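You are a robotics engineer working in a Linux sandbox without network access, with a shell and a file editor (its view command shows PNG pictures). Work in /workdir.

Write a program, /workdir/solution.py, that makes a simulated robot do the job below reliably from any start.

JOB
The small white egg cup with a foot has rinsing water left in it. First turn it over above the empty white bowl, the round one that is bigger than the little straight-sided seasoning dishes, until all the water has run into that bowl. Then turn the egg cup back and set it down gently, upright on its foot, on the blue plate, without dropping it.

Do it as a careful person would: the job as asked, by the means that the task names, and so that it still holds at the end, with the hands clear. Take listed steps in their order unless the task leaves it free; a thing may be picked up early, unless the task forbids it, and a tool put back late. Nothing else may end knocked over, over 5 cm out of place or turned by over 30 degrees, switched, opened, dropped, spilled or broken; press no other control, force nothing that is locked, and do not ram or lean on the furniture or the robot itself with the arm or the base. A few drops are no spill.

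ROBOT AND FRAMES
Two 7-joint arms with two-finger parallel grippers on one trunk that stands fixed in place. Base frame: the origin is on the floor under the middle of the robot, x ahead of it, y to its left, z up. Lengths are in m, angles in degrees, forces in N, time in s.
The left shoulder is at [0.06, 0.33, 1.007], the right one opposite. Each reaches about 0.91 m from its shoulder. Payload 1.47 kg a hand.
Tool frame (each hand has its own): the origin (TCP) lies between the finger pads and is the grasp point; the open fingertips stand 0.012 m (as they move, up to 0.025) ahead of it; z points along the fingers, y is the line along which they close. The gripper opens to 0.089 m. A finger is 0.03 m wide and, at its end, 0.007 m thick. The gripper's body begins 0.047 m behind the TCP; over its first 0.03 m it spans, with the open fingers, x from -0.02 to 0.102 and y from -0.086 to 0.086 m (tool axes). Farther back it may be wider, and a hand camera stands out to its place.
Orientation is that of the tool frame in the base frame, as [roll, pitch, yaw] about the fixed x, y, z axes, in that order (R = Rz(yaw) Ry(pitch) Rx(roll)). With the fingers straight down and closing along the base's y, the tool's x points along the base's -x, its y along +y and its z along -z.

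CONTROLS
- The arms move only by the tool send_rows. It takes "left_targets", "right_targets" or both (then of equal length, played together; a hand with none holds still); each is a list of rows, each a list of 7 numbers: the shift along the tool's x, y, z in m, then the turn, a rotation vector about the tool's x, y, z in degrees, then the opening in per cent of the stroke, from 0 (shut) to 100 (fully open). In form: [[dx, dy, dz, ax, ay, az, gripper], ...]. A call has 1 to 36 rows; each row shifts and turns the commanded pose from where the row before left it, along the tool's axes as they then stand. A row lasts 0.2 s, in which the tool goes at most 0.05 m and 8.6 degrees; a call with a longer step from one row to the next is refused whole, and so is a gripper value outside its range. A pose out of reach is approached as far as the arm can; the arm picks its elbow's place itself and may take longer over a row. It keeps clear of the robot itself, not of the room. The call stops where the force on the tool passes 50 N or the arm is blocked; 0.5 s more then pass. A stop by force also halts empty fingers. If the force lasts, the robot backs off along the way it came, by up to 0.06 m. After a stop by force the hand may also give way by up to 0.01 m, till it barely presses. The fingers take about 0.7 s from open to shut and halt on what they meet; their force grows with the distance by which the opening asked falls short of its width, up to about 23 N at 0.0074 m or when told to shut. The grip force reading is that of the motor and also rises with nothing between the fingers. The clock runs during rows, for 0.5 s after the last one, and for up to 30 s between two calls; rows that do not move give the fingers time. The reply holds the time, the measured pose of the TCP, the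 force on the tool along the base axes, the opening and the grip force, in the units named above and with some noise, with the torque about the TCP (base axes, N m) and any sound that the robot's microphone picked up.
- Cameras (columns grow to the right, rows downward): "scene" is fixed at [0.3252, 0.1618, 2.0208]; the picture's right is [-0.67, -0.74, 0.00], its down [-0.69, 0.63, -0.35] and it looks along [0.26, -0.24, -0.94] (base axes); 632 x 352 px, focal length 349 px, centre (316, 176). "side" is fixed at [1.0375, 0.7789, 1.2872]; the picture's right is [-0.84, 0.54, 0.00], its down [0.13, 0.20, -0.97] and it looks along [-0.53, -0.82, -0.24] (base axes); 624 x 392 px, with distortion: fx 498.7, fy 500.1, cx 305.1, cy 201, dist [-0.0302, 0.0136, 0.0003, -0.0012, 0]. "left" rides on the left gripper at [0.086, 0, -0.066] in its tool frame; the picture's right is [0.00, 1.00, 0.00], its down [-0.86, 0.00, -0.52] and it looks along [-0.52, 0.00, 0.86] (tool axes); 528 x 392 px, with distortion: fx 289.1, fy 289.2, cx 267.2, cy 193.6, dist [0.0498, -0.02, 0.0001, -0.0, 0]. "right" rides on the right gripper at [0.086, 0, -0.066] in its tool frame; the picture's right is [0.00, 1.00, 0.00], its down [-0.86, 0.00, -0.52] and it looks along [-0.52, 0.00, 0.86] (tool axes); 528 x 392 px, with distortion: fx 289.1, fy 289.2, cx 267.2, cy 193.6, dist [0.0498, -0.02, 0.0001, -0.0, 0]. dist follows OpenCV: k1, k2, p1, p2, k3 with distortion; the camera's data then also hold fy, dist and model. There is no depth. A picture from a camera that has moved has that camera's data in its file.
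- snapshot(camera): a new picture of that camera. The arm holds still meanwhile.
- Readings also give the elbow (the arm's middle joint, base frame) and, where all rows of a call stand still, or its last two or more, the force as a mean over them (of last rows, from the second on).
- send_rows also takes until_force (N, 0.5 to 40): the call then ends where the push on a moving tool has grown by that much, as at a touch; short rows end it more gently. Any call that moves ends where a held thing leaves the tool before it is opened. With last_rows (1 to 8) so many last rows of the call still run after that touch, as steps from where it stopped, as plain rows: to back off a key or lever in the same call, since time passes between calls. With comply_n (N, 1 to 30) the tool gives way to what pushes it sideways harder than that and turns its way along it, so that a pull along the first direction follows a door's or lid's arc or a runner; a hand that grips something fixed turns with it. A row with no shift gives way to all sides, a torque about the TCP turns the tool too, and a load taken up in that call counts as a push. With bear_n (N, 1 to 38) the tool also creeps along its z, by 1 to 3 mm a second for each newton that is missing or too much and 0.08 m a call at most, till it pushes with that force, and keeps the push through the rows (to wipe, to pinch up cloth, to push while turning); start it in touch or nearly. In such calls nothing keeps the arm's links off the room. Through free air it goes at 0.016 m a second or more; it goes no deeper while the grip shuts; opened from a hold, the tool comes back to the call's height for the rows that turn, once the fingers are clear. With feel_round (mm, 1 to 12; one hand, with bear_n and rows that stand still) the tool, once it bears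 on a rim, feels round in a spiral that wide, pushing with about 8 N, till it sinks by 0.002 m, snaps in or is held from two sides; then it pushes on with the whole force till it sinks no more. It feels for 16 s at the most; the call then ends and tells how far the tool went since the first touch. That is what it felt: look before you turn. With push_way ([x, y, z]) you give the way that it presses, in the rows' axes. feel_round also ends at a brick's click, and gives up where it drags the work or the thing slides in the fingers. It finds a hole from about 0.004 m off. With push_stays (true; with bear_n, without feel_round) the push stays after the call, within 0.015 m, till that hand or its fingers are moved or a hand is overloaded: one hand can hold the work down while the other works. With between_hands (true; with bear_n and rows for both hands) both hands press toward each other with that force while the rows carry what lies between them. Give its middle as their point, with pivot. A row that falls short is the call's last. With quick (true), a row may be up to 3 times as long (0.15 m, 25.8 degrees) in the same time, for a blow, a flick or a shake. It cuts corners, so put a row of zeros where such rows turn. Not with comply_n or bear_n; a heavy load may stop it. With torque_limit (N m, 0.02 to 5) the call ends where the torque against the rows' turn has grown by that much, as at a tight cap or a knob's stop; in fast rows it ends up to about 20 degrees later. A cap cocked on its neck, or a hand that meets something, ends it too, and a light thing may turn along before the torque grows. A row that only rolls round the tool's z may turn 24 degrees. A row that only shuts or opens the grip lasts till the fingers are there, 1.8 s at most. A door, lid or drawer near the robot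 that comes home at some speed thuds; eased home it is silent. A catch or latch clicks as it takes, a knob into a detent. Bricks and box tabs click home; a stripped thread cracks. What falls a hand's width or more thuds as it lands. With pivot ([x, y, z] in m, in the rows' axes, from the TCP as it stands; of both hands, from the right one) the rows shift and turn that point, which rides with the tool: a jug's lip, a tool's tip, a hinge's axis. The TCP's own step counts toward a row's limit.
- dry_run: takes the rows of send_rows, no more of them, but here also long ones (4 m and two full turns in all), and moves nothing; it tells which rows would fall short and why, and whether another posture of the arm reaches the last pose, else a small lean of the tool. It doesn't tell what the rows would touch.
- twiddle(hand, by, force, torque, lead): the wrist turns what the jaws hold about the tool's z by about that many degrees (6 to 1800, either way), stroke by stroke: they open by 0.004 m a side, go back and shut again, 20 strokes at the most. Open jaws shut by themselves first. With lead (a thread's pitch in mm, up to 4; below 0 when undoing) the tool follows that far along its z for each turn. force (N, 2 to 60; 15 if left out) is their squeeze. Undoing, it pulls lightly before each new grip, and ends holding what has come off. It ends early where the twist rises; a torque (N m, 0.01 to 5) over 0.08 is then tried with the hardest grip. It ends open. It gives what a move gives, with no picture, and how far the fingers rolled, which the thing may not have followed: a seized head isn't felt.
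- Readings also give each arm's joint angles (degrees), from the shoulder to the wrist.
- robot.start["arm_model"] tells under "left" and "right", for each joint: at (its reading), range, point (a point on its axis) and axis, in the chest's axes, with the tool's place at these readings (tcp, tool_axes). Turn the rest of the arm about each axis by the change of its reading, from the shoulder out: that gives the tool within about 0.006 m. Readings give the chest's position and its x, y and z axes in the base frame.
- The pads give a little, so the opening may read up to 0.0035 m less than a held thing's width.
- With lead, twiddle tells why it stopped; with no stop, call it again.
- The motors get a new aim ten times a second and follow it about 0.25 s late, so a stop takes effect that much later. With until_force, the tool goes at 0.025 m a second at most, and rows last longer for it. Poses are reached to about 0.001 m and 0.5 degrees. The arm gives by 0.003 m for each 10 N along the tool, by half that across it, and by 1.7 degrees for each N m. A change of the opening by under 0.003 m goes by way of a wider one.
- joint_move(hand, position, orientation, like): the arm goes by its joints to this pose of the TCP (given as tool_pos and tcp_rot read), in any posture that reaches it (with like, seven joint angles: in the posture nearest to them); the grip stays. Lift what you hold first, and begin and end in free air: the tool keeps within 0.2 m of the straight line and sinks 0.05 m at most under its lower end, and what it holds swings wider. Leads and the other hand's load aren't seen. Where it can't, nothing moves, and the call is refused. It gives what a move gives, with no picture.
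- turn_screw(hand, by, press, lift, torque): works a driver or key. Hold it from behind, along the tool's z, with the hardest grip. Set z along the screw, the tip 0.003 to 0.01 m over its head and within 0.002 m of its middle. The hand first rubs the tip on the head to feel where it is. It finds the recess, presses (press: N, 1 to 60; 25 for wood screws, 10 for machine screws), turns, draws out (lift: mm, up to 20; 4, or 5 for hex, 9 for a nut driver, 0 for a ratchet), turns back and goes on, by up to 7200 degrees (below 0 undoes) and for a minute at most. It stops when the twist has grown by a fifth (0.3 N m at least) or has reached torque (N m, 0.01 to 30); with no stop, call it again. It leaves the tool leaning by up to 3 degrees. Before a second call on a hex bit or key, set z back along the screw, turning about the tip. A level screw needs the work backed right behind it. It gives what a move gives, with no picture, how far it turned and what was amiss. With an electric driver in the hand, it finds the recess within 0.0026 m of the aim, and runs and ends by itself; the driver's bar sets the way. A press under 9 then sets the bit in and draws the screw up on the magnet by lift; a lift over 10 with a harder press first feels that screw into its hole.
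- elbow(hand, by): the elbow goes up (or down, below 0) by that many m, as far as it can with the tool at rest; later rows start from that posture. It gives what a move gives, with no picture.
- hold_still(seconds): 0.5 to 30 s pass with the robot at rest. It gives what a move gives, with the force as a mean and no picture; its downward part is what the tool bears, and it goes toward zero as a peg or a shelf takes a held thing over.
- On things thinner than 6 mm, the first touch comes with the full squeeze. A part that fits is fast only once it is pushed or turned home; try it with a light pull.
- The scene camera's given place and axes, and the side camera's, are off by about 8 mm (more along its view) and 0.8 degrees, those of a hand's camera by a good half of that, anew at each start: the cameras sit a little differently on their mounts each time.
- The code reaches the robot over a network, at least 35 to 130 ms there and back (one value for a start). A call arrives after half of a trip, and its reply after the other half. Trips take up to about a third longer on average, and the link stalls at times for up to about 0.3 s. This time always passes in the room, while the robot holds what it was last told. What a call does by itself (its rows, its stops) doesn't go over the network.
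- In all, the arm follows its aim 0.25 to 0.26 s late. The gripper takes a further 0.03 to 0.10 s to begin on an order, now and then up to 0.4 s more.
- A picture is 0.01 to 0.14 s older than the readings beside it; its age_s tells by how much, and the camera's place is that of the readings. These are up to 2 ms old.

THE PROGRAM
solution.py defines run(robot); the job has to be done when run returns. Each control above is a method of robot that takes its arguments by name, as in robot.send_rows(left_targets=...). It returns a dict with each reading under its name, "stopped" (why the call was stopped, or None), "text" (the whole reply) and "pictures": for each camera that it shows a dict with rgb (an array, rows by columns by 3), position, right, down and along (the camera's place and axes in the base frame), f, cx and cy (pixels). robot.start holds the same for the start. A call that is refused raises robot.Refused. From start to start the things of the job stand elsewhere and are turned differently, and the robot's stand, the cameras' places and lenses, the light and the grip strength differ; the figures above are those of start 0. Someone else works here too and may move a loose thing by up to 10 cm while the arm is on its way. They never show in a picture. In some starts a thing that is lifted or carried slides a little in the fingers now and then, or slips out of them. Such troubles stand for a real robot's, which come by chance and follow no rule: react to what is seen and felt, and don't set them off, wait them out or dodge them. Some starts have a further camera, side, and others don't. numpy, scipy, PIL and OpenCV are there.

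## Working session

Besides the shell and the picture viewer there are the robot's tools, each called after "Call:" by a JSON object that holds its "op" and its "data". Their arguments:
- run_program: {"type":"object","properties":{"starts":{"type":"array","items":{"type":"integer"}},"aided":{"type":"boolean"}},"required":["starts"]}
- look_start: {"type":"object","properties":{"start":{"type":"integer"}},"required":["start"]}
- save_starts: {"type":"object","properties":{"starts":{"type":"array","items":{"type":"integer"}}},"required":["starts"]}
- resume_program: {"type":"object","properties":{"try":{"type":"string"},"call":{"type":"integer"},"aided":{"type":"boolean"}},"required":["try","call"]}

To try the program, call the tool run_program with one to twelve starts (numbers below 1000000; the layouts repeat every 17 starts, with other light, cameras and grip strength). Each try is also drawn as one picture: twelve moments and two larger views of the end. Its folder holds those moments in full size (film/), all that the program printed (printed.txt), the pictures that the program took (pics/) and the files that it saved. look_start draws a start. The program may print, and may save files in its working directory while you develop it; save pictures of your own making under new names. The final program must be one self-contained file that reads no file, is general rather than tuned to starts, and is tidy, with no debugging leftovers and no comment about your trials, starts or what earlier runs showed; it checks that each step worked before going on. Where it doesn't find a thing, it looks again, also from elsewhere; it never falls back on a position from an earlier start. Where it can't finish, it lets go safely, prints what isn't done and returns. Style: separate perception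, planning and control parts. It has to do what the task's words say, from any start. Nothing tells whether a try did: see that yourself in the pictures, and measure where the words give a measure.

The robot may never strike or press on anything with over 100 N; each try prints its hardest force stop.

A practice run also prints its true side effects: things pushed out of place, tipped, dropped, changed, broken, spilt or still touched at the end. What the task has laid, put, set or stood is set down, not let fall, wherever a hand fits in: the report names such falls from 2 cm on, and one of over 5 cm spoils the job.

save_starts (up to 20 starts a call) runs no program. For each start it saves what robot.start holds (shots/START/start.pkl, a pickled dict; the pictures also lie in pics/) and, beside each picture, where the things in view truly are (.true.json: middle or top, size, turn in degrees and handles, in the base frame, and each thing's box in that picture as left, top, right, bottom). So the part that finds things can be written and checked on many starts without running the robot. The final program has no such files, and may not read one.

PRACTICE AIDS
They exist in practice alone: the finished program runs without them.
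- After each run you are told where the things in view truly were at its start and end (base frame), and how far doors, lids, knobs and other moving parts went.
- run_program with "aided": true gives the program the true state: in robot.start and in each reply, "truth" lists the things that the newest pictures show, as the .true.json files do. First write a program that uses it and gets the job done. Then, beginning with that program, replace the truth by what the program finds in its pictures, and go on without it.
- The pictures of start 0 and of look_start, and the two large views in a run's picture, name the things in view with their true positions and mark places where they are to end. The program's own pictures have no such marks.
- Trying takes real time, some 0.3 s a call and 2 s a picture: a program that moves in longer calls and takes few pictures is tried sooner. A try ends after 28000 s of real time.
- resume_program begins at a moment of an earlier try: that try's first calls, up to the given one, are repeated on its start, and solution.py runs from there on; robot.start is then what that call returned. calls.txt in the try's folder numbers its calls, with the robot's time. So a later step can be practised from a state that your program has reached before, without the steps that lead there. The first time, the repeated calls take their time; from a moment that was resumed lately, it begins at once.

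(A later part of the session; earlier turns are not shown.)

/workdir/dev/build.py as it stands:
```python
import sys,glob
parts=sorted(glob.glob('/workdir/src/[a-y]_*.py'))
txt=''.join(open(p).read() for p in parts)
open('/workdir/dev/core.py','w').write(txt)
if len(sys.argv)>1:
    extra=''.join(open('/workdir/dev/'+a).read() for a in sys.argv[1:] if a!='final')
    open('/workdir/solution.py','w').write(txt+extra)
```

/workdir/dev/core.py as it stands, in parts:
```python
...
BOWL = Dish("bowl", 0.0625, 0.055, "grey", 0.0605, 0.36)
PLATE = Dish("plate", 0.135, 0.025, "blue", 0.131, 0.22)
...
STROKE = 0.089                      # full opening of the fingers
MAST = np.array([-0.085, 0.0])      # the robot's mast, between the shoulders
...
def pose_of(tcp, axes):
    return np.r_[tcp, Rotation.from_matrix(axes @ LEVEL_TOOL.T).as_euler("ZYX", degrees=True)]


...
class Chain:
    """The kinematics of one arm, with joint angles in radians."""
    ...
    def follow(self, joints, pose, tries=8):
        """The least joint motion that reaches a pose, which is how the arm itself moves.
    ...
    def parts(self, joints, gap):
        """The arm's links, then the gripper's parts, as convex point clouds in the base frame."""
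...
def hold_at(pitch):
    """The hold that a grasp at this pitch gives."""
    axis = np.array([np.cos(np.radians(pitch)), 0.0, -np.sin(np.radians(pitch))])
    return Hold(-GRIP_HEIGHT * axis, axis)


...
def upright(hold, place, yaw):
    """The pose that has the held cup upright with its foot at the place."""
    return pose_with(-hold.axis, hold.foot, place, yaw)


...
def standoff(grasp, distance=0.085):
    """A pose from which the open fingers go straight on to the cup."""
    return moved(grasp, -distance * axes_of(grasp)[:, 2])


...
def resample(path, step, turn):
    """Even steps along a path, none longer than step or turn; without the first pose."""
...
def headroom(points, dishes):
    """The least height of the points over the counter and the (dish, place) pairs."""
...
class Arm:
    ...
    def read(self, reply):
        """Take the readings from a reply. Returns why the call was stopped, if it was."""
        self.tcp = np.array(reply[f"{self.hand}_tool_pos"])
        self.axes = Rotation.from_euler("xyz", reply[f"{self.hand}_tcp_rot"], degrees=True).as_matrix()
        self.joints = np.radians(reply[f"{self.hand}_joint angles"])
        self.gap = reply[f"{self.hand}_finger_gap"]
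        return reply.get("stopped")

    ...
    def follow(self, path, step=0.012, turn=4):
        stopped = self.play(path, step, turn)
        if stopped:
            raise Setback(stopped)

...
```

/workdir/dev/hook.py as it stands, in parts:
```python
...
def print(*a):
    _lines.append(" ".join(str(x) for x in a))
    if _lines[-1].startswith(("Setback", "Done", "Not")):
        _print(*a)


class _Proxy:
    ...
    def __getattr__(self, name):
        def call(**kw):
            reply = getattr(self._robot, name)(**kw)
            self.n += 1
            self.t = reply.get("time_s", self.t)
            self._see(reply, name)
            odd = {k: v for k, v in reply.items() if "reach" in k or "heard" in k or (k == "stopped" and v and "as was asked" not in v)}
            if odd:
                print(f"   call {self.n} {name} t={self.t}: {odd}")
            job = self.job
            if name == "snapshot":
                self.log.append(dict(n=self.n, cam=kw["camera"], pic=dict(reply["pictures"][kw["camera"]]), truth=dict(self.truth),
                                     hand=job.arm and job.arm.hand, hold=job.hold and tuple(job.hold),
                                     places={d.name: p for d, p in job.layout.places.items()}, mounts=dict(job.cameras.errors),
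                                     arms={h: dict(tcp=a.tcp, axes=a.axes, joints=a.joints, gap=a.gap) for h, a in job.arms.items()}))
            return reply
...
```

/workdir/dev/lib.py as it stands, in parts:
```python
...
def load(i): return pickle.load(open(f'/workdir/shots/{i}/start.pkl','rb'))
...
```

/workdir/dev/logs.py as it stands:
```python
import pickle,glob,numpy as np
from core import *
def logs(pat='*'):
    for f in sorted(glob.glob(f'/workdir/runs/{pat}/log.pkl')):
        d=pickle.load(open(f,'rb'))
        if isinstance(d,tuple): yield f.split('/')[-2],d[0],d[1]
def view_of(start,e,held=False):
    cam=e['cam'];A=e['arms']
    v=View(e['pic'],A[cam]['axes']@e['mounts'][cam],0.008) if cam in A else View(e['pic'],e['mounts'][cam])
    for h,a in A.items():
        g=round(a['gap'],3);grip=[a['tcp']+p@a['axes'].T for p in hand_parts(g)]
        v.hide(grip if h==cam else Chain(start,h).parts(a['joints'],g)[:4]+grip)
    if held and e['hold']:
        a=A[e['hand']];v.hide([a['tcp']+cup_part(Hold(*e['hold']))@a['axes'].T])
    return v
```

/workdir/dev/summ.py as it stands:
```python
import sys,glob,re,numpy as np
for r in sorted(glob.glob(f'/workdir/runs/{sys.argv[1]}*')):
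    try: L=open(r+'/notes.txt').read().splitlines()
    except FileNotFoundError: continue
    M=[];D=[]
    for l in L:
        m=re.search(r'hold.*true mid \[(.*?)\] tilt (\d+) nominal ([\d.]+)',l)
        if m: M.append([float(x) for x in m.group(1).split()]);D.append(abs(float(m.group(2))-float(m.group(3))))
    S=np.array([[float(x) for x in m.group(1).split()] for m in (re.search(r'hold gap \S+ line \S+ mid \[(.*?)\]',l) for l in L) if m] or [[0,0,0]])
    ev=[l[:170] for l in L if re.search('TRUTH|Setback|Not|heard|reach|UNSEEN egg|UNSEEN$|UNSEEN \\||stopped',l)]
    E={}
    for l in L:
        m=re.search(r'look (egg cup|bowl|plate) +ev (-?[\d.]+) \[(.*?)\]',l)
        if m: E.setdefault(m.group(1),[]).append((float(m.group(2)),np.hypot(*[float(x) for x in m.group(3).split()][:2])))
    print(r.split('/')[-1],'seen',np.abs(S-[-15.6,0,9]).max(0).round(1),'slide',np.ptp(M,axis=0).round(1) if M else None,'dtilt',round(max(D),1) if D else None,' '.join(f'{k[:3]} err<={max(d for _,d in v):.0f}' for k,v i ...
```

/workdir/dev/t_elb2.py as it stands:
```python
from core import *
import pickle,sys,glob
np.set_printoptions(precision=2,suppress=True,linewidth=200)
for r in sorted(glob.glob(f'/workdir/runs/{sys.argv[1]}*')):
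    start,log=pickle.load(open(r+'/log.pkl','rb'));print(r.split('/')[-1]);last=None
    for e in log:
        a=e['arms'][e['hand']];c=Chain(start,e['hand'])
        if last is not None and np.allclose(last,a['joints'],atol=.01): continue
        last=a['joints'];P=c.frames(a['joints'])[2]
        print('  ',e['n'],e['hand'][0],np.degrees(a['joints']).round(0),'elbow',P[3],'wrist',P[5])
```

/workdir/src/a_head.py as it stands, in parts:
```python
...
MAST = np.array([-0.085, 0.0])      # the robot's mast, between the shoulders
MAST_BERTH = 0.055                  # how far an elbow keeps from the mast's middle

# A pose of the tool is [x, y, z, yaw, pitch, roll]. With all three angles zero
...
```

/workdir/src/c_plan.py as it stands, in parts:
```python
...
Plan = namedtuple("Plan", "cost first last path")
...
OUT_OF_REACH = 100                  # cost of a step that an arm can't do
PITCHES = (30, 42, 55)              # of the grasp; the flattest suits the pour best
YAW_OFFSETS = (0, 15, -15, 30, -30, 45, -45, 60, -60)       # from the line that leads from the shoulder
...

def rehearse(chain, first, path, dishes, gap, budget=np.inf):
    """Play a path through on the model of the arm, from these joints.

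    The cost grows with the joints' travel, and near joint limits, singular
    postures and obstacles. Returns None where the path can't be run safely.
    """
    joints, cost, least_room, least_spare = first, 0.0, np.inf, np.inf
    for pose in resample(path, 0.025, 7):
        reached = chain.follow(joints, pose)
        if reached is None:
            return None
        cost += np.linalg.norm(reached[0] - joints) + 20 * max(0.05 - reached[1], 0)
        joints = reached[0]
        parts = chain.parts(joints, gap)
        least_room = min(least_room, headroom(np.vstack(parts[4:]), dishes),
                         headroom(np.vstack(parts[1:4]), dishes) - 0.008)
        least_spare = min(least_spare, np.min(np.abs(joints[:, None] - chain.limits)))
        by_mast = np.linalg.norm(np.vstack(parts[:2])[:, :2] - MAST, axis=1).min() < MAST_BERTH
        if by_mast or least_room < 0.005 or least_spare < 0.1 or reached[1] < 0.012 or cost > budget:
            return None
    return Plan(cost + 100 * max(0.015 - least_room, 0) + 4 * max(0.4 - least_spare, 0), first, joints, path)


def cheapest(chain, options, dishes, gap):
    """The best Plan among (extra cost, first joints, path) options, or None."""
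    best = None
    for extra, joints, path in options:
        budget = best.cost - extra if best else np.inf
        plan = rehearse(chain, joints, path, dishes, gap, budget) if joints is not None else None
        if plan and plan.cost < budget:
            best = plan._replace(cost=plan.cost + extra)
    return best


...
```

```bash
cd /workdir && cat dev/pool.py dev/t_pool.py dev/variant.sh && python3 - <<'E'
p='dev/hook.py';s=open(p).read()
s=s.replace('''            reply = getattr(self._robot, name)(**kw)
''','''            try:
                reply = getattr(self._robot, name)(**kw)
            except self.Refused as e:
                print("   TRUTH refused", name, e)
                raise
            if name == "joint_move":
                off = np.abs(np.array(reply[kw["hand"] + "_joint angles"]) - kw["like"]).max()
                print("   TRUTH posture" if off > 8 else "   posture", off, np.array(kw["like"]), reply[kw["hand"] + "_joint angles"])
''')
open(p,'w').write(s)
E
python3 dev/build.py hook.py pool.py
```

```text
# ---- practice-only: pour, then picture the pool and stop ----
_shots = {}


def _pool(self):
    bowl = _shots["bowl"] = np.array([*_P.truth["dip bowl"]["centre"][:2], COUNTER])
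    arm = self.arm
    yaw = arm.pose[3]
    for k, (side, back) in enumerate(((0.0, 0.10), (0.02, 0.085))):
        arm.play([np.r_[bowl + 0.15 * UP - back * heading(yaw) + side * heading(yaw + 90), yaw, 42, 0]], 0.02, 5)
        _shots["after", k] = dict(_P._robot.snapshot(camera=arm.hand)["pictures"][arm.hand])
    _pickle.dump(_shots, open("inspect.pkl", "wb"))
    raise SystemExit


Job.set_on_plate = _pool
_pp = plan_pour


def plan_pour(*a):
    p = _pp(*a)
    if p and _P.job.hold:
        _shots["pour"] = p.path, tuple(_P.job.hold)
    return p


_run3 = run


def run(robot):
    with suppress(SystemExit):
        _run3(robot)
from logs import *
import sys
from scipy.ndimage import map_coordinates
def circle(img,c,r0,r1,sign):
    for _ in range(4):
        a=np.linspace(0,2*np.pi,120,endpoint=False);rr=np.arange(r0,r1,.25)
        P=map_coordinates(img,[c[0]+np.cos(a)[:,None]*rr,c[1]+np.sin(a)[:,None]*rr],order=1)
        G=cv2.GaussianBlur(np.gradient(P,axis=1)*sign,(0,0),3);r=rr[G.argmax(1)]
        A=np.c_[np.ones(120),np.cos(a),np.sin(a)];w=np.ones(120)
        for _ in range(5): x=np.linalg.lstsq(A*w[:,None],r*w,rcond=None)[0];w=1/(1+((A@x-r)/1)**2)
        c=c+x[1:]
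    return c,x[0]
out={}
for pat in sys.argv[1:]:
 for f in sorted(glob.glob(f'/workdir/runs/{pat}/inspect.pkl')):
  S=pickle.load(open(f,'rb'));bowl=S['bowl'];c=.0004;g=np.arange(-.09,.09,c);R=[]
  for k in(0,1):
    v=View(S['after',k]);G=np.stack([*np.meshgrid(bowl[0]+g,bowl[1]+g,indexing='ij'),np.full((len(g),)*2,COUNTER+.011)],-1)
    red=cv2.GaussianBlur(np.log(S['after',k]['rgb'][...,0].astype(np.float32)+10),(0,0),.6)
    R.append(circle(sample(red,v.project(G)),np.array([225.,225.]),65,105,1)[1]*.4)
  n=f.split('/')[-2];out.setdefault(n.split('_')[1],[]).append(f'{n[:3]} y{S["pour"][0][1][3]:.0f}: {R[0]:.2f} {R[1]:.2f}')
for k,v in out.items(): print(k,*v,sep=' | ')
#!/bin/bash
# variant.sh TURN LEAD [extra hook]
cd /workdir; python3 dev/build.py hook.py pool.py $3
sed -i "s/arm.follow(path\[dry:drained\], 0.02, 4)/arm.follow(path[dry:drained], 0.02, $1)/; s/(0, 0.018, 0.018, 0)/(0, $2, $2, 0)/" solution.py
grep -c "0.02, $1)" solution.py
```

Call:
{"op": "run_program", "data": {"starts": [0,2,3,4,5,6,7,8,9], "aided": true}}

```text
start 0: the program ran to its end; ended at 56 s after 40 calls; force stops 0; side effects: egg cup is still touched; picture: runs/026_start0/film.png
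truly, at the start (base frame, m): egg cup middle [0.654, -0.078, 0.931], turned 21.0 degrees; dip bowl middle [0.692, -0.36, 0.927], turned 20.0 degrees; dinner plate middle [0.665, 0.244, 0.912], turned -167.0 degrees
truly, at the end (base frame, m): egg cup middle [0.603, -0.383, 1.032], turned 11.0 degrees; dip bowl middle [0.692, -0.36, 0.927], turned 20.0 degrees; dinner plate middle [0.665, 0.244, 0.912], turned -167.0 degrees; top drawer middle [0.797, -0.45, 0.779], slid to 0.0 (shut 0.0, open 0.475); clay mortar middle [0.98, -0.331, 0.984], turned -90.0 degrees; yellow cloth middle [0.967, -0.299, 0.903], its own corners [[0.874, -0.205, 0.903], [0.868, -0.382, 0.903], [1.055, -0.388, 0.906], [1.06, -0.212, 0.903]], 100% lying open; wooden pestle middle [1.04, -0.303, 1.061], turned -168.0 degrees
truly, parts that move: top drawer slides from 0 (shut) to 475 (open) mm: 0 at the start, 0 to 0 on the way, 0 at the end; second drawer slides from 0 (shut) to 475 (open) mm: 0 at the start, 0 to 0 on the way, 0 at the end

start 2: the program ran to its end; ended at 52 s after 40 calls; force stops 0; side effects: egg cup is still touched; picture: runs/026_start2/film.png
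truly, at the start (base frame, m): egg cup middle [0.681, -0.048, 0.931], turned 72.0 degrees; dip bowl middle [0.638, -0.204, 0.927], turned -123.0 degrees; dinner plate middle [0.661, 0.244, 0.912], turned 85.0 degrees
truly, at the end (base frame, m): egg cup middle [0.546, -0.188, 1.034], turned 50.0 degrees; dip bowl middle [0.638, -0.204, 0.927], turned -123.0 degrees; dinner plate middle [0.661, 0.244, 0.912], turned 85.0 degrees; roasted shallot piece middle [0.933, -0.312, 0.957], turned -108.0 degrees; roasted shallot piece middle [0.945, -0.298, 0.955], turned 48.0 degrees; spring onion slice middle [0.946, -0.317, 0.952], turned -168.0 degrees; roasted tomato middle [0.942, -0.062, 0.925], turned 35.0 degrees; spring onion slice middle [0.938, -0.351, 0.95], turned -125.0 degrees; roasted shallot piece middle [0.95, -0.364, 0.943], turned -50.0 degrees; top drawer middle [0.797, -0.45, 0.779], slid to 0.0 (shut 0.0, open 0.475)
truly, parts that move: kitchen scale tare button slides from 0 (shut) to 2 (open) mm: -0 at the start, -0 to -0 on the way, -0 at the end; top drawer slides from 0 (shut) to 475 (open) mm: 0 at the start, 0 to 0 on the way, 0 at the end

start 3: the program ran to its end; ended at 49 s after 40 calls; force stops 0; side effects: egg cup is still touched; picture: runs/026_start3/film.png
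truly, at the start (base frame, m): egg cup middle [0.588, -0.056, 0.931], turned -89.0 degrees; dip bowl middle [0.584, -0.243, 0.927], turned -94.0 degrees; dinner plate middle [0.601, 0.294, 0.912], turned -176.0 degrees
truly, at the end (base frame, m): egg cup middle [0.491, -0.245, 1.033], turned -117.0 degrees; dip bowl middle [0.584, -0.243, 0.927], turned -94.0 degrees; dinner plate middle [0.601, 0.294, 0.912], turned -176.0 degrees; roasted tomato middle [0.892, -0.112, 0.925], turned 35.0 degrees; top drawer middle [0.747, -0.5, 0.779], slid to 0.0 (shut 0.0, open 0.475)
truly, parts that move: kitchen scale tare button slides from 0 (shut) to 2 (open) mm: -0 at the start, -0 to -0 on the way, -0 at the end; top drawer slides from 0 (shut) to 475 (open) mm: 0 at the start, 0 to 0 on the way, 0 at the end

start 4: the program ran to its end; ended at 74 s after 52 calls; force stops 0; side effects: egg cup is still touched; picture: runs/026_start4/film.png
truly, at the start (base frame, m): egg cup middle [0.73, -0.08, 0.931], turned 43.0 degrees; dip bowl middle [0.578, -0.205, 0.927], turned 169.0 degrees; dinner plate middle [0.609, 0.238, 0.912], turned 3.0 degrees
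truly, at the end (base frame, m): egg cup middle [0.531, -0.126, 1.032], turned 22.0 degrees; dip bowl middle [0.578, -0.205, 0.927], turned 169.0 degrees; dinner plate middle [0.609, 0.238, 0.912], turned 3.0 degrees; roasted tomato middle [0.892, -0.062, 0.925], turned 35.0 degrees; roasted tomato middle [0.89, 0.002, 0.925], turned -20.0 degrees; side plate middle [0.91, -0.03, 0.91], turned -90.0 degrees; roasted tomato middle [0.945, -0.03, 0.926], turned -160.0 degrees; yellow cloth middle [0.917, -0.299, 0.903], its own corners [[0.824, -0.205, 0.903], [0.818, -0.382, 0.903], [1.005, -0.388, 0.906], [1.01, -0.212, 0.903]], 100% lying open
truly, parts that move: kitchen scale tare button slides from 0 (shut) to 2 (open) mm: -0 at the start, -0 to -0 on the way, -0 at the end
Setback: the way to the egg cup isn't clear.

start 5: the program ran to its end; ended at 54 s after 40 calls; force stops 0; side effects: egg cup is still touched; picture: runs/026_start5/film.png
truly, at the start (base frame, m): egg cup middle [0.801, -0.038, 0.931], turned -119.0 degrees; dip bowl middle [0.646, -0.289, 0.927], turned -22.0 degrees; dinner plate middle [0.71, 0.16, 0.912], turned -90.0 degrees
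truly, at the end (base frame, m): egg cup middle [0.571, -0.239, 1.033], turned -161.0 degrees; dip bowl middle [0.646, -0.289, 0.927], turned -22.0 degrees; dinner plate middle [0.71, 0.16, 0.912], turned -90.0 degrees; roasted tomato middle [0.942, -0.112, 0.925], turned 35.0 degrees; roasted tomato middle [0.94, -0.048, 0.925], turned -20.0 degrees; yellow cloth middle [0.967, -0.348, 0.903], its own corners [[0.874, -0.255, 0.903], [0.868, -0.432, 0.903], [1.055, -0.438, 0.906], [1.06, -0.262, 0.903]], 100% lying open; clay mortar middle [0.98, -0.38, 0.984], turned -90.0 degrees; top drawer middle [0.797, -0.5, 0.779], slid to 0.0 (shut 0.0, open 0.475); side plate middle [0.96, -0.08, 0.91], turned -90.0 degrees
truly, parts that move: kitchen scale tare button slides from 0 (shut) to 2 (open) mm: -0 at the start, -0 to -0 on the way, -0 at the end; top drawer slides from 0 (shut) to 475 (open) mm: 0 at the start, 0 to 0 on the way, 0 at the end

start 6: the program ran to its end; ended at 50 s after 40 calls; force stops 0; side effects: egg cup is still touched; picture: runs/026_start6/film.png
truly, at the start (base frame, m): egg cup middle [0.584, -0.214, 0.931], turned -103.0 degrees; dip bowl middle [0.729, -0.157, 0.927], turned 155.0 degrees; dinner plate middle [0.682, 0.304, 0.912], turned 82.0 degrees
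truly, at the end (base frame, m): egg cup middle [0.638, -0.145, 1.032], turned -127.0 degrees; dip bowl middle [0.729, -0.157, 0.927], turned 155.0 degrees; dinner plate middle [0.682, 0.304, 0.912], turned 82.0 degrees; roasted tomato middle [0.942, -0.062, 0.925], turned 35.0 degrees; roasted tomato middle [0.94, 0.002, 0.925], turned -20.0 degrees; spring onion slice middle [0.946, -0.317, 0.952], turned -168.0 degrees; side plate middle [0.96, -0.03, 0.91], turned -90.0 degrees; yellow cloth middle [0.967, -0.298, 0.903], its own corners [[0.874, -0.205, 0.903], [0.868, -0.382, 0.903], [1.055, -0.388, 0.906], [1.06, -0.212, 0.903]], 100% lying open; roasted tomato middle [0.995, -0.03, 0.926], turned -160.0 degrees; spring onion slice middle [0.961, -0.35, 0.954], turned 155.0 degrees; clay mortar middle [0.98, -0.33, 0.984], turned -90.0 degrees; roasted shallot piece middle [0.95, -0.364, 0.943], turned -50.0 degrees; roasted shallot piece middle [0.965, -0.355, 0.941], turned -6.0 degrees; wooden pestle middle [1.04, -0.302, 1.061], turned -168.0 degrees; top drawer middle [0.797, -0.45, 0.779], slid to 0.0 (shut 0.0, open 0.475); spoon middle [0.94, 0.125, 0.909], turned -2.0 degrees
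truly, parts that move: top drawer slides from 0 (shut) to 475 (open) mm: 0 at the start, 0 to 0 on the way, 0 at the end; second drawer slides from 0 (shut) to 475 (open) mm: 0 at the start, 0 to 0 on the way, 0 at the end

start 7: the program ran to its end; ended at 57 s after 40 calls; force stops 0; side effects: egg cup is still touched; picture: runs/026_start7/film.png
truly, at the start (base frame, m): egg cup middle [0.563, -0.144, 0.931], turned 98.0 degrees; dip bowl middle [0.646, -0.403, 0.927], turned 162.0 degrees; dinner plate middle [0.601, 0.16, 0.912], turned -92.0 degrees
truly, at the end (base frame, m): egg cup middle [0.631, -0.313, 1.033], turned 70.0 degrees; dip bowl middle [0.646, -0.403, 0.927], turned 162.0 degrees; dinner plate middle [0.601, 0.16, 0.912], turned -92.0 degrees; roasted shallot piece middle [0.895, -0.298, 0.955], turned 48.0 degrees; spring onion slice middle [0.896, -0.317, 0.952], turned -168.0 degrees; roasted shallot piece middle [0.908, -0.298, 0.947], turned 56.0 degrees; spring onion slice middle [0.911, -0.35, 0.954], turned 155.0 degrees; roasted shallot piece middle [0.915, -0.355, 0.941], turned -6.0 degrees; clay mortar middle [0.93, -0.33, 0.984], turned -90.0 degrees; yellow cloth middle [0.917, -0.298, 0.903], its own corners [[0.824, -0.205, 0.903], [0.818, -0.382, 0.903], [1.005, -0.388, 0.906], [1.01, -0.212, 0.903]], 100% lying open; top drawer middle [0.747, -0.45, 0.779], slid to 0.0 (shut 0.0, open 0.475); roasted shallot piece middle [0.956, -0.357, 0.939], turned -5.0 degrees; wooden pestle middle [0.99, -0.302, 1.061], turned -168.0 degrees; roasted tomato middle [0.892, -0.062, 0.925], turned 35.0 degrees; side plate middle [0.91, -0.03, 0.91], turned -90.0 degrees; roasted tomato middle [0.89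, 0.002, 0.925], turned -20.0 degrees
truly, parts that move: top drawer slides from 0 (shut) to 475 (open) mm: 0 at the start, 0 to 0 on the way, 0 at the end; second drawer slides from 0 (shut) to 475 (open) mm: 0 at the start, 0 to 0 on the way, 0 at the end

start 8: the program ran to its end; ended at 56 s after 40 calls; force stops 0; side effects: egg cup is still touched; picture: runs/026_start8/film.png
truly, at the start (base frame, m): egg cup middle [0.601, -0.071, 0.931], turned 12.0 degrees; dip bowl middle [0.653, -0.212, 0.927], turned 44.0 degrees; dinner plate middle [0.656, 0.279, 0.912], turned 177.0 degrees
truly, at the end (base frame, m): egg cup middle [0.609, -0.132, 1.031], turned -3.0 degrees; dip bowl middle [0.653, -0.212, 0.927], turned 44.0 degrees; dinner plate middle [0.656, 0.279, 0.912], turned 177.0 degrees; roasted shallot piece middle [0.933, -0.262, 0.957], turned -108.0 degrees; spring onion slice middle [0.946, -0.267, 0.952], turned -168.0 degrees; roasted tomato middle [0.942, -0.012, 0.925], turned 35.0 degrees; roasted shallot piece middle [0.958, -0.248, 0.947], turned 56.0 degrees; spring onion slice middle [0.938, -0.301, 0.95], turned -125.0 degrees; roasted shallot piece middle [0.95, -0.314, 0.943], turned -50.0 degrees; spring onion slice middle [0.961, -0.3, 0.954], turned 155.0 degrees; roasted tomato middle [0.94, 0.052, 0.925], turned -20.0 degrees; yellow cloth middle [0.967, -0.248, 0.903], its own corners [[0.874, -0.155, 0.903], [0.868, -0.332, 0.903], [1.055, -0.338, 0.906], [1.06, -0.162, 0.903]], 100% lying open; clay mortar middle [0.98, -0.28, 0.984], turned -90.0 degrees; roasted shallot piece middle [0.965, -0.305, 0.941], turned -6.0 degrees; side plate middle [0.96, 0.02, 0.91], turned -90.0 degrees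; top drawer middle [0.797, -0.4, 0.779], slid to 0.0 (shut 0.0, open 0.475)
truly, parts that move: top drawer slides from 0 (shut) to 475 (open) mm: 0 at the start, 0 to 0 on the way, 0 at the end

start 9: the program ran to its end; ended at 64 s after 40 calls; force stops 0; side effects: egg cup is still touched; picture: runs/026_start9/film.png
truly, at the start (base frame, m): egg cup middle [0.588, 0.049, 0.931], turned 10.0 degrees; dip bowl middle [0.655, -0.293, 0.927], turned 169.0 degrees; dinner plate middle [0.71, 0.26, 0.912], turned -90.0 degrees
truly, at the end (base frame, m): egg cup middle [0.622, -0.207, 1.032], turned -22.0 degrees; dip bowl middle [0.655, -0.293, 0.927], turned 169.0 degrees; dinner plate middle [0.71, 0.26, 0.912], turned -90.0 degrees; clay mortar middle [0.98, -0.28, 0.984], turned -90.0 degrees; top drawer middle [0.797, -0.4, 0.779], slid to 0.0 (shut 0.0, open 0.475); yellow cloth middle [0.967, -0.248, 0.903], its own corners [[0.874, -0.155, 0.903], [0.868, -0.332, 0.903], [1.055, -0.338, 0.906], [1.06, -0.162, 0.903]], 100% lying open; roasted tomato middle [0.942, -0.012, 0.925], turned 35.0 degrees; wooden pestle middle [1.04, -0.252, 1.061], turned -168.0 degrees; roasted tomato middle [0.94, 0.052, 0.925], turned -20.0 degrees; side plate middle [0.96, 0.02, 0.91], turned -90.0 degrees
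truly, parts that move: kitchen scale tare button slides from 0 (shut) to 2 (open) mm: -0 at the start, -0 to -0 on the way, -0 at the end; top drawer slides from 0 (shut) to 475 (open) mm: 0 at the start, 0 to 0 on the way, 0 at the end; second drawer slides from 0 (shut) to 475 (open) mm: 0 at the start, 0 to 0 on the way, 0 at the end
```

```bash
cd /workdir && python3 dev/summ.py 026; cd dev; python3 t_pool.py '017*' '026*'; grep -h posture ../runs/026*/notes.txt | cut -c1-60 | awk '{printf "%s ", $2}'; echo; cut -c1-170 ../runs/026_start4/notes.txt | head -40; python3 t_elb2.py 026_start4
```

```text
026_start0 seen [0.9 0.6 2.4] slide [0.5 0.8 0.5] dtilt 0.6 pla err<=7 bow err<=3 egg err<=1
026_start2 seen [1.7 0.4 0.5] slide [0.5 1.  0.7] dtilt 0.3 pla err<=5 bow err<=5 egg err<=3
026_start3 seen [1.  0.6 1. ] slide [0.5 0.9 0.7] dtilt 0.4 pla err<=8 bow err<=9 egg err<=7
026_start4 seen [0.8 1.  1.1] slide [0.8 1.1 0.7] dtilt 0.8 pla err<=4 bow err<=3 egg err<=2 
    Setback: the way to the egg cup isn't clear.
026_start5 seen [3.3 0.2 1.4] slide [0.7 1.  0.9] dtilt 0.9 pla err<=4 bow err<=3 egg err<=4
026_start6 seen [1.4 0.5 2. ] slide [0.7 0.7 1. ] dtilt 0.3 pla err<=5 bow err<=6 egg err<=8
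026_start7 seen [0.7 0.2 0.9] slide [0.8 0.2 1.1] dtilt 0.4 pla err<=3 bow err<=9 egg err<=4
026_start8 seen [1.7 0.2 3.3] slide [0.3 0.5 1.2] dtilt 1.0 pla err<=5 bow err<=3 egg err<=2
026_start9 seen [0.9 0.5 1.7] slide [0.7 1.1 0.5] dtilt 0.8 pla err<=5 bow err<=5 egg err<=4
start0 | 017 y-8: 32.93 32.99 | 026 y27: 32.91 32.86
start11 | 017 y-14: 33.36 33.32
start12 | 017 y-9: 34.94 34.93
start13 | 017 y-51: 33.96 33.91
start16 | 017 y-47: 33.80 33.81
start236 | 017 y-61: 34.08 34.01
start521 | 017 y-14: 34.30 34.32
start9 | 017 y4: 32.72 32.73 | 026 y-56: 32.63 32.66
start2 | 026 y2: 34.56 34.55
start3 | 026 y14: 32.98 32.99
start4 | 026 y-46: 34.03 34.10
start5 | 026 y-21: 33.87 33.95
start6 | 026 y5: 33.71 33.69
start7 | 026 y-67: 35.06 35.09
start8 | 026 y-49: 34.21 34.28
2.95761135338347 3.3741693345101638 3.136854963537843 3.160268205283785 4.012527342264889 3.5747704408731806 0.4314762042382052 1.2592833532997432 3.0 0.8973598119348196 1.5504677568079188 1.9523345260544573 0.5518130692517715 3.682398119412788 2.462096561191366 5.202047739339207 1.6710454916596547 6.873202986035814 1.720174129185036 2.392704642051015 
  0   0.0 look plate    ev 7.4 [-2.1 -3. ]
  0   0.0 look bowl     ev 7.3 [ 0.4 -0.1]
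  0   0.0 look egg cup  ev 8.1 [-1.5  0.5]
   posture 0.4314762042382052 [   1.2  -27.8  -30.9   92.   -14.9  111.6 -135.9] [1.6, -27.8, -31.3, 91.9, -14.8, 111.8, -135.8]
   posture 1.2592833532997432 [ 90.2  39.8 -62.2  77.  -20.   47.   69.4] [89.6, 39.2, -60.9, 76.6, -21.0, 47.7, 69.7]
  6  13.0 look plate    ev 9.9 [ 1.  -2.1]
  6  13.0 look bowl     ev 9.3 [-0.6  2.7]
  6  13.0 look egg cup  ev 5.2 [1.  0.8]
Setback: the way to the egg cup isn't clear.
 11  15.5 look egg cup  ev 5.2 [1.  0.8]
   posture 3.0 [  64.9   21.8 -109.   115.2  -43.1   46.8   85.2] [63.1, 24.3, -108.5, 115.6, -40.1, 44.9, 83.1]
   posture 0.8973598119348196 [ -7.8  24.4  65.   90.9 -83.7  79.5  96.6] [-7.9, 25.1, 65.7, 90.6, -84.0, 80.4, 96.4]
 18  30.4 look plate    ev 13.6 [ 0.9 -4. ]
 18  30.4 look bowl     ev 9.2 [-1.1  0.9]
 18  30.4 look egg cup  ev 5.1 [ 0.2 -1.8]
 22  33.2 look plate    ev 13.8 [ 1.6 -2.8]
 22  33.2 look bowl     ev 10.1 [-1.3  2.9]
 22  33.2 look egg cup  ev 3.5 [ 1.  -1.2]
 26  35.1 look plate    ev 13.8 [ 1.7 -2.6]
 26  35.1 look bowl     ev 10.4 [-0.5  2.9]
 26  35.1 look egg cup  ev 3.1 [ 1.7 -0.9]
 28  37.5 open gap 88.8 line 0.50 mid [-15.1   0.5   8.7] | true mid [-16.2   0.4   7.5] tilt 0 nominal 0.1
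 30  39.4 hold gap 48.4 line 0.45 mid [-16.4  -0.3   9.7] | true mid [-16.7  -0.1   7.5] tilt 0 nominal 0.3
 32  41.8 hold gap 48.4 line 0.21 mid [-16.2  -1.    9.1] | true mid [-17.   -1.    7.2] tilt 1 nominal 0.5
 35  41.8 look plate    ev 13.8 [ 1.7 -2.9]
 35  41.8 look bowl     ev 10.5 [-1.3  3. ]
 37  47.7 hold gap 48.4 line 0.50 mid [-16.2  -0.3  10.1] | true mid [-17.1   0.1   7.9] tilt 0 nominal 0.2
 39  50.0 hold gap 48.4 line 0.17 mid [-15.9  -0.3  10.1] | true mid [-16.3  -0.    7.8] tilt 18 nominal 17.9
 42  50.0 look bowl     ev 4.4 [-0.6 -1. ]
 48  70.8 hold gap 48.4 line 0.09 mid [-15.7  -0.3   9.4] | true mid [-16.6  -0.6   7.4] tilt 1 nominal 0.2
hand right mounts {'scene': array([1. , 1.7, 0. ]), 'right': array([2. , 0.4, 0.8]), 'left': array([-1.9, -0.2,  1.9]), 'side': array([-3.4, 12.2,  0. ])} t 73.7
026_start4
   3 l [ 90.  39. -61.  77. -21.  48.  70.] elbow [0.11 0.13 1.22] wrist [ 0.38 -0.09  1.24]
   15 r [ -8.  25.  66.  91. -84.  80.  96.] elbow [ 0.21 -0.3   1.26] wrist [ 0.41 -0.01  1.27]
   20 r [ -6.  34.  57. 100. -96.  73. 112.] elbow [ 0.25 -0.31  1.23] wrist [ 0.45 -0.03  1.14]
   24 r [  -6.   39.   55.   96. -100.   72.  111.] elbow [ 0.27 -0.31  1.22] wrist [ 0.48 -0.04  1.12]
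   28 r [  -5.   44.   51.   91. -104.   69.  110.] elbow [ 0.29 -0.31  1.19] wrist [ 0.52 -0.06  1.09]
   32 r [ -8.  40.  56.  88. -98.  70. 102.] elbow [ 0.27 -0.31  1.21] wrist [ 0.51 -0.06  1.16]
   37 r [-29.   2.  66. 123. -69.  70. 118.] elbow [ 0.11 -0.3   1.3 ] wrist [ 0.37 -0.1   1.17]
   39 r [-30.  -5.  60. 121. -47.  58.  87.] elbow [ 0.08 -0.29  1.3 ] wrist [ 0.38 -0.13  1.21]
   48 r [-32.   2.  69. 123. -68.  70. 118.] elbow [ 0.11 -0.3   1.3 ] wrist [ 0.37 -0.1   1.18]
```

```bash
cd /workdir/dev && cat > t_why.py <<'E'
from core import *
import pickle
start,log=pickle.load(open('/workdir/runs/026_start4/log.pkl','rb'))
e=log[0];c=Chain(start,'left');a=e['arms']['left'];P=log[4]['places'];D=[(BOWL,P['bowl']),(PLATE,P['plate'])]
pose=pose_of(a['tcp'],a['axes']);g=upright(hold_at(30),P['egg cup'],pose[3]);j=a['joints']
for p in resample([pose,standoff(g),g],.025,7):
    j,s=c.follow(j,p);parts=c.parts(j,STROKE)
    print(f"mast {np.linalg.norm(np.vstack(parts[:2])[:,:2]-MAST,axis=1).min():.3f} hand {headroom(np.vstack(parts[4:]),D):.3f} links {headroom(np.vstack(parts[1:4]),D)-.008:.3f} sig {s:.3f}",np.degrees(j).round())
E
python3 t_why.py
```

```text
mast 0.120 hand 0.148 links 0.205 sig 0.103 [ 89.  40. -61.  79. -21.  45.  71.]
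mast 0.120 hand 0.125 links 0.189 sig 0.107 [ 89.  42. -61.  81. -21.  42.  73.]
mast 0.120 hand 0.102 links 0.167 sig 0.110 [ 88.  44. -60.  82. -21.  39.  75.]
mast 0.121 hand 0.079 links 0.145 sig 0.113 [ 87.  45. -60.  84. -21.  37.  76.]
mast 0.123 hand 0.056 links 0.123 sig 0.116 [ 86.  48. -59.  84. -21.  35.  78.]
mast 0.125 hand 0.033 links 0.101 sig 0.118 [ 85.  50. -59.  85. -21.  33.  79.]
mast 0.135 hand 0.016 links 0.085 sig 0.117 [ 83.  52. -58.  84. -20.  31.  80.]
mast 0.152 hand 0.004 links 0.072 sig 0.114 [ 79.  54. -56.  81. -19.  30.  79.]
mast 0.170 hand 0.011 links 0.060 sig 0.109 [ 75.  57. -55.  77. -18.  29.  78.]
mast 0.188 hand 0.024 links 0.047 sig 0.103 [ 71.  60. -53.  73. -17.  29.  77.]
```

```bash
cd /workdir && python3 - <<'E'
p='src/c_plan.py';s=open(p).read()
def rep(a,b):
    global s
    assert s.count(a)==1,(s.count(a),a)
    s=s.replace(a,b)
a=s.index('def rehearse(');b=s.index('def cheapest(')
s=s[:a]+'''def margins(chain, joints, dishes, gap):
    """The arm's room over the counter and dishes, round the mast, and to its joints' limits."""
    parts = chain.parts(joints, gap)
    return (min(headroom(np.vstack(parts[4:]), dishes), headroom(np.vstack(parts[1:4]), dishes) - 0.008),
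            np.linalg.norm(np.vstack(parts[:2])[:, :2] - MAST, axis=1).min() - MAST_RADIUS,
            np.abs(joints[:, None] - chain.limits).min())


def rehearse(chain, first, path, dishes, gap, budget=np.inf):
    """Play a path through on the model of the arm, from these joints.

    The cost grows with the joints' travel, near singular postures and as the
    margins shrink. Returns None where the path can't be run safely.
    """
    joints, cost, least = first, 0.0, AMPLE_MARGINS
    for pose in resample(path, 0.025, 7):
        reached = chain.follow(joints, pose)
        if reached is None:
            return None
        cost += np.linalg.norm(reached[0] - joints) + 20 * max(0.05 - reached[1], 0)
        joints, freedom = reached
        least = np.minimum(least, margins(chain, joints, dishes, gap))
        if np.any(least < BARE_MARGINS) or freedom < 0.012 or cost > budget:
            return None
    return Plan(cost + 4 * np.sum((AMPLE_MARGINS - least) / (AMPLE_MARGINS - BARE_MARGINS)), first, joints, path)


'''+s[b:]
rep('''PITCHES = (30''','''BARE_MARGINS = np.array([0.005, 0.008, 0.10])               # see margins()
AMPLE_MARGINS = np.array([0.015, 0.040, 0.35])
PITCHES = (30''')
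open(p,'w').write(s)
p='src/a_head.py';s=open(p).read()
rep('''MAST_BERTH = 0.055                  # how far an elbow keeps from the mast's middle
''','''MAST_RADIUS = 0.03
''')
open(p,'w').write(s)
E
python3 dev/build.py; cd dev
(OMP_NUM_THREADS=1 python3 t_elb.py 0 1 2 3 4 5 6 7 8 > o0.txt 2>&1 & OMP_NUM_THREADS=1 python3 t_elb.py 9 10 11 12 13 14 15 16 > o1.txt 2>&1; wait); cat o0.txt o1.txt
(OMP_NUM_THREADS=1 python3 t_rand.py 1 60 > o0.txt 2>&1 & OMP_NUM_THREADS=1 python3 t_rand.py 3 60 > o1.txt 2>&1; wait); cat o0.txt o1.txt
```

```text
 0  1s r [-61 -46  56 129  96  59 -80] y  38 p 30   9.8 pour y -13>  37 side  1  5.4 t165 sig 0.110 rate  18 spare  26 far [ 0.74 -0.35  1.02] bowl [ 0.69 -0.36] down 2.5
 1  3s l [109  28 -65  92 -35  47  79] y   7 p 30   9.5 pour y  35>  35 side  1  5.5 t165 sig 0.056 rate   9 spare  52 far [0.76 0.02 1.01] bowl [0.71 0.03] down 2.3
 2  2s r [ 91  34 -58  79 -32  68  86] y -36 p 30  10.2 pour y -48> -48 side -1  5.8 t165 sig 0.096 rate  11 spare  68 far [ 0.68 -0.2   1.01] bowl [ 0.64 -0.2 ] down 2.7
 3  1s r [-48 -51  46 137  93  63 -80] y  42 p 30  10.7 pour y  39>  39 side  1  5.4 t165 sig 0.100 rate  11 spare  34 far [ 0.63 -0.24  1.01] bowl [ 0.58 -0.24] down 3.3
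 4  3s r [ -8  24  65  91 -84  79  97] y -25 p 30  10.8 pour y -46> -46 side -1  6.6 t165 sig 0.069 rate  11 spare  57 far [ 0.62 -0.2   1.01] bowl [ 0.58 -0.2 ] down 2.7
 5  1s r [-89 -53  84 101  98  42 -54] y  22 p 30   9.2 pour y  -6>  44 side  1  5.6 t165 sig 0.066 rate  15 spare  44 far [ 0.69 -0.29  1.01] bowl [ 0.65 -0.29] down 2.2
 6  5s r [ 78 -20 -26 124 -70  80 103] y -33 p 30  12.2 pour y -45> -45 side -1  6.2 t165 sig 0.093 rate  10 spare  58 far [ 0.77 -0.16  1.01] bowl [ 0.73 -0.16] down 4.2
 7  2s r [ 91  -2 -34 108 -60  88 107] y -40 p 30  10.5 pour y -67> -67 side -1  6.3 t165 sig 0.121 rate  11 spare  60 far [ 0.73 -0.31  1.04] bowl [ 0.65 -0.4 ] down 2.4
 8  3s r [ 99  11 -47  97 -53  78 100] y -34 p 30  10.0 pour y -49> -49 side -1  5.4 t165 sig 0.123 rate  11 spare  67 far [ 0.7  -0.21  1.01] bowl [ 0.65 -0.21] down 2.9
 9  7s r [107  25 -55  87 -41  71  92] y -24 p 30  11.2 pour y -56> -56 side -1  6.0 t165 sig 0.102 rate  11 spare  68 far [ 0.71 -0.19  1.04] bowl [ 0.66 -0.29] down 3.6
10  1s r [-66 -48  51 133  95  61 -80] y  29 p 30   9.7 pour y  20>  20 side  1  5.8 t165 sig 0.115 rate  10 spare  25 far [ 0.79 -0.45  1.02] bowl [ 0.74 -0.46] down 2.1
11  1s r [-62 -44  59 127  96  58 -80] y  40 p 30  10.0 pour y -20>  30 side  1  5.6 t165 sig 0.104 rate  19 spare  22 far [ 0.72 -0.43  1.02] bowl [ 0.67 -0.44] down 2.6
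12  1s r [-56 -47  52 132  95  60 -80] y  40 p 30   9.3 pour y -14>  36 side  1  5.7 t165 sig 0.116 rate  15 spare  19 far [ 0.77 -0.37  1.02] bowl [ 0.72 -0.38] down 1.8
13  1s r [-76 -41  71 116  98  55 -79] y  38 p 30  10.0 pour y  -1>  49 side  1  5.2 t165 sig 0.121 rate  15 spare  35 far [ 0.75 -0.23  1.01] bowl [ 0.71 -0.23] down 3.2
14  1s r [-77 -52  78 109  98  43 -57] y  25 p 30   8.8 pour y -29>  21 side  1  5.1 t165 sig 0.067 rate   8 spare  27 far [ 0.72 -0.37  1.02] bowl [ 0.67 -0.37] down 2.3
15  3s r [-94 -53  80 107  98  42 -56] y  11 p 30 106.1 pour y -11>  39 side  1  4.7 t165 sig 0.122 rate  12 spare  20 far [ 0.8  -0.34  1.02] bowl [ 0.76 -0.35] down None
16  1s r [-75 -42  68 119  98  56 -79] y  35 p 30  10.9 pour y  23>  23 side  1  5.5 t165 sig 0.126 rate  10 spare  25 far [ 0.78 -0.41  1.02] bowl [ 0.73 -0.42] down 3.7
{'direct': 55, 'noplate-relay': 5}
15 noplate-relay right [ 0.82 -0.19] [ 0.78 -0.3 ] [0.73 0.31] [55.43 55.  ] 118 6s
{'direct': 54, 'noplate-relay': 6}
```

```bash
cd /workdir && python3 dev/build.py hook.py pool.py
```

```text
(no output)
```

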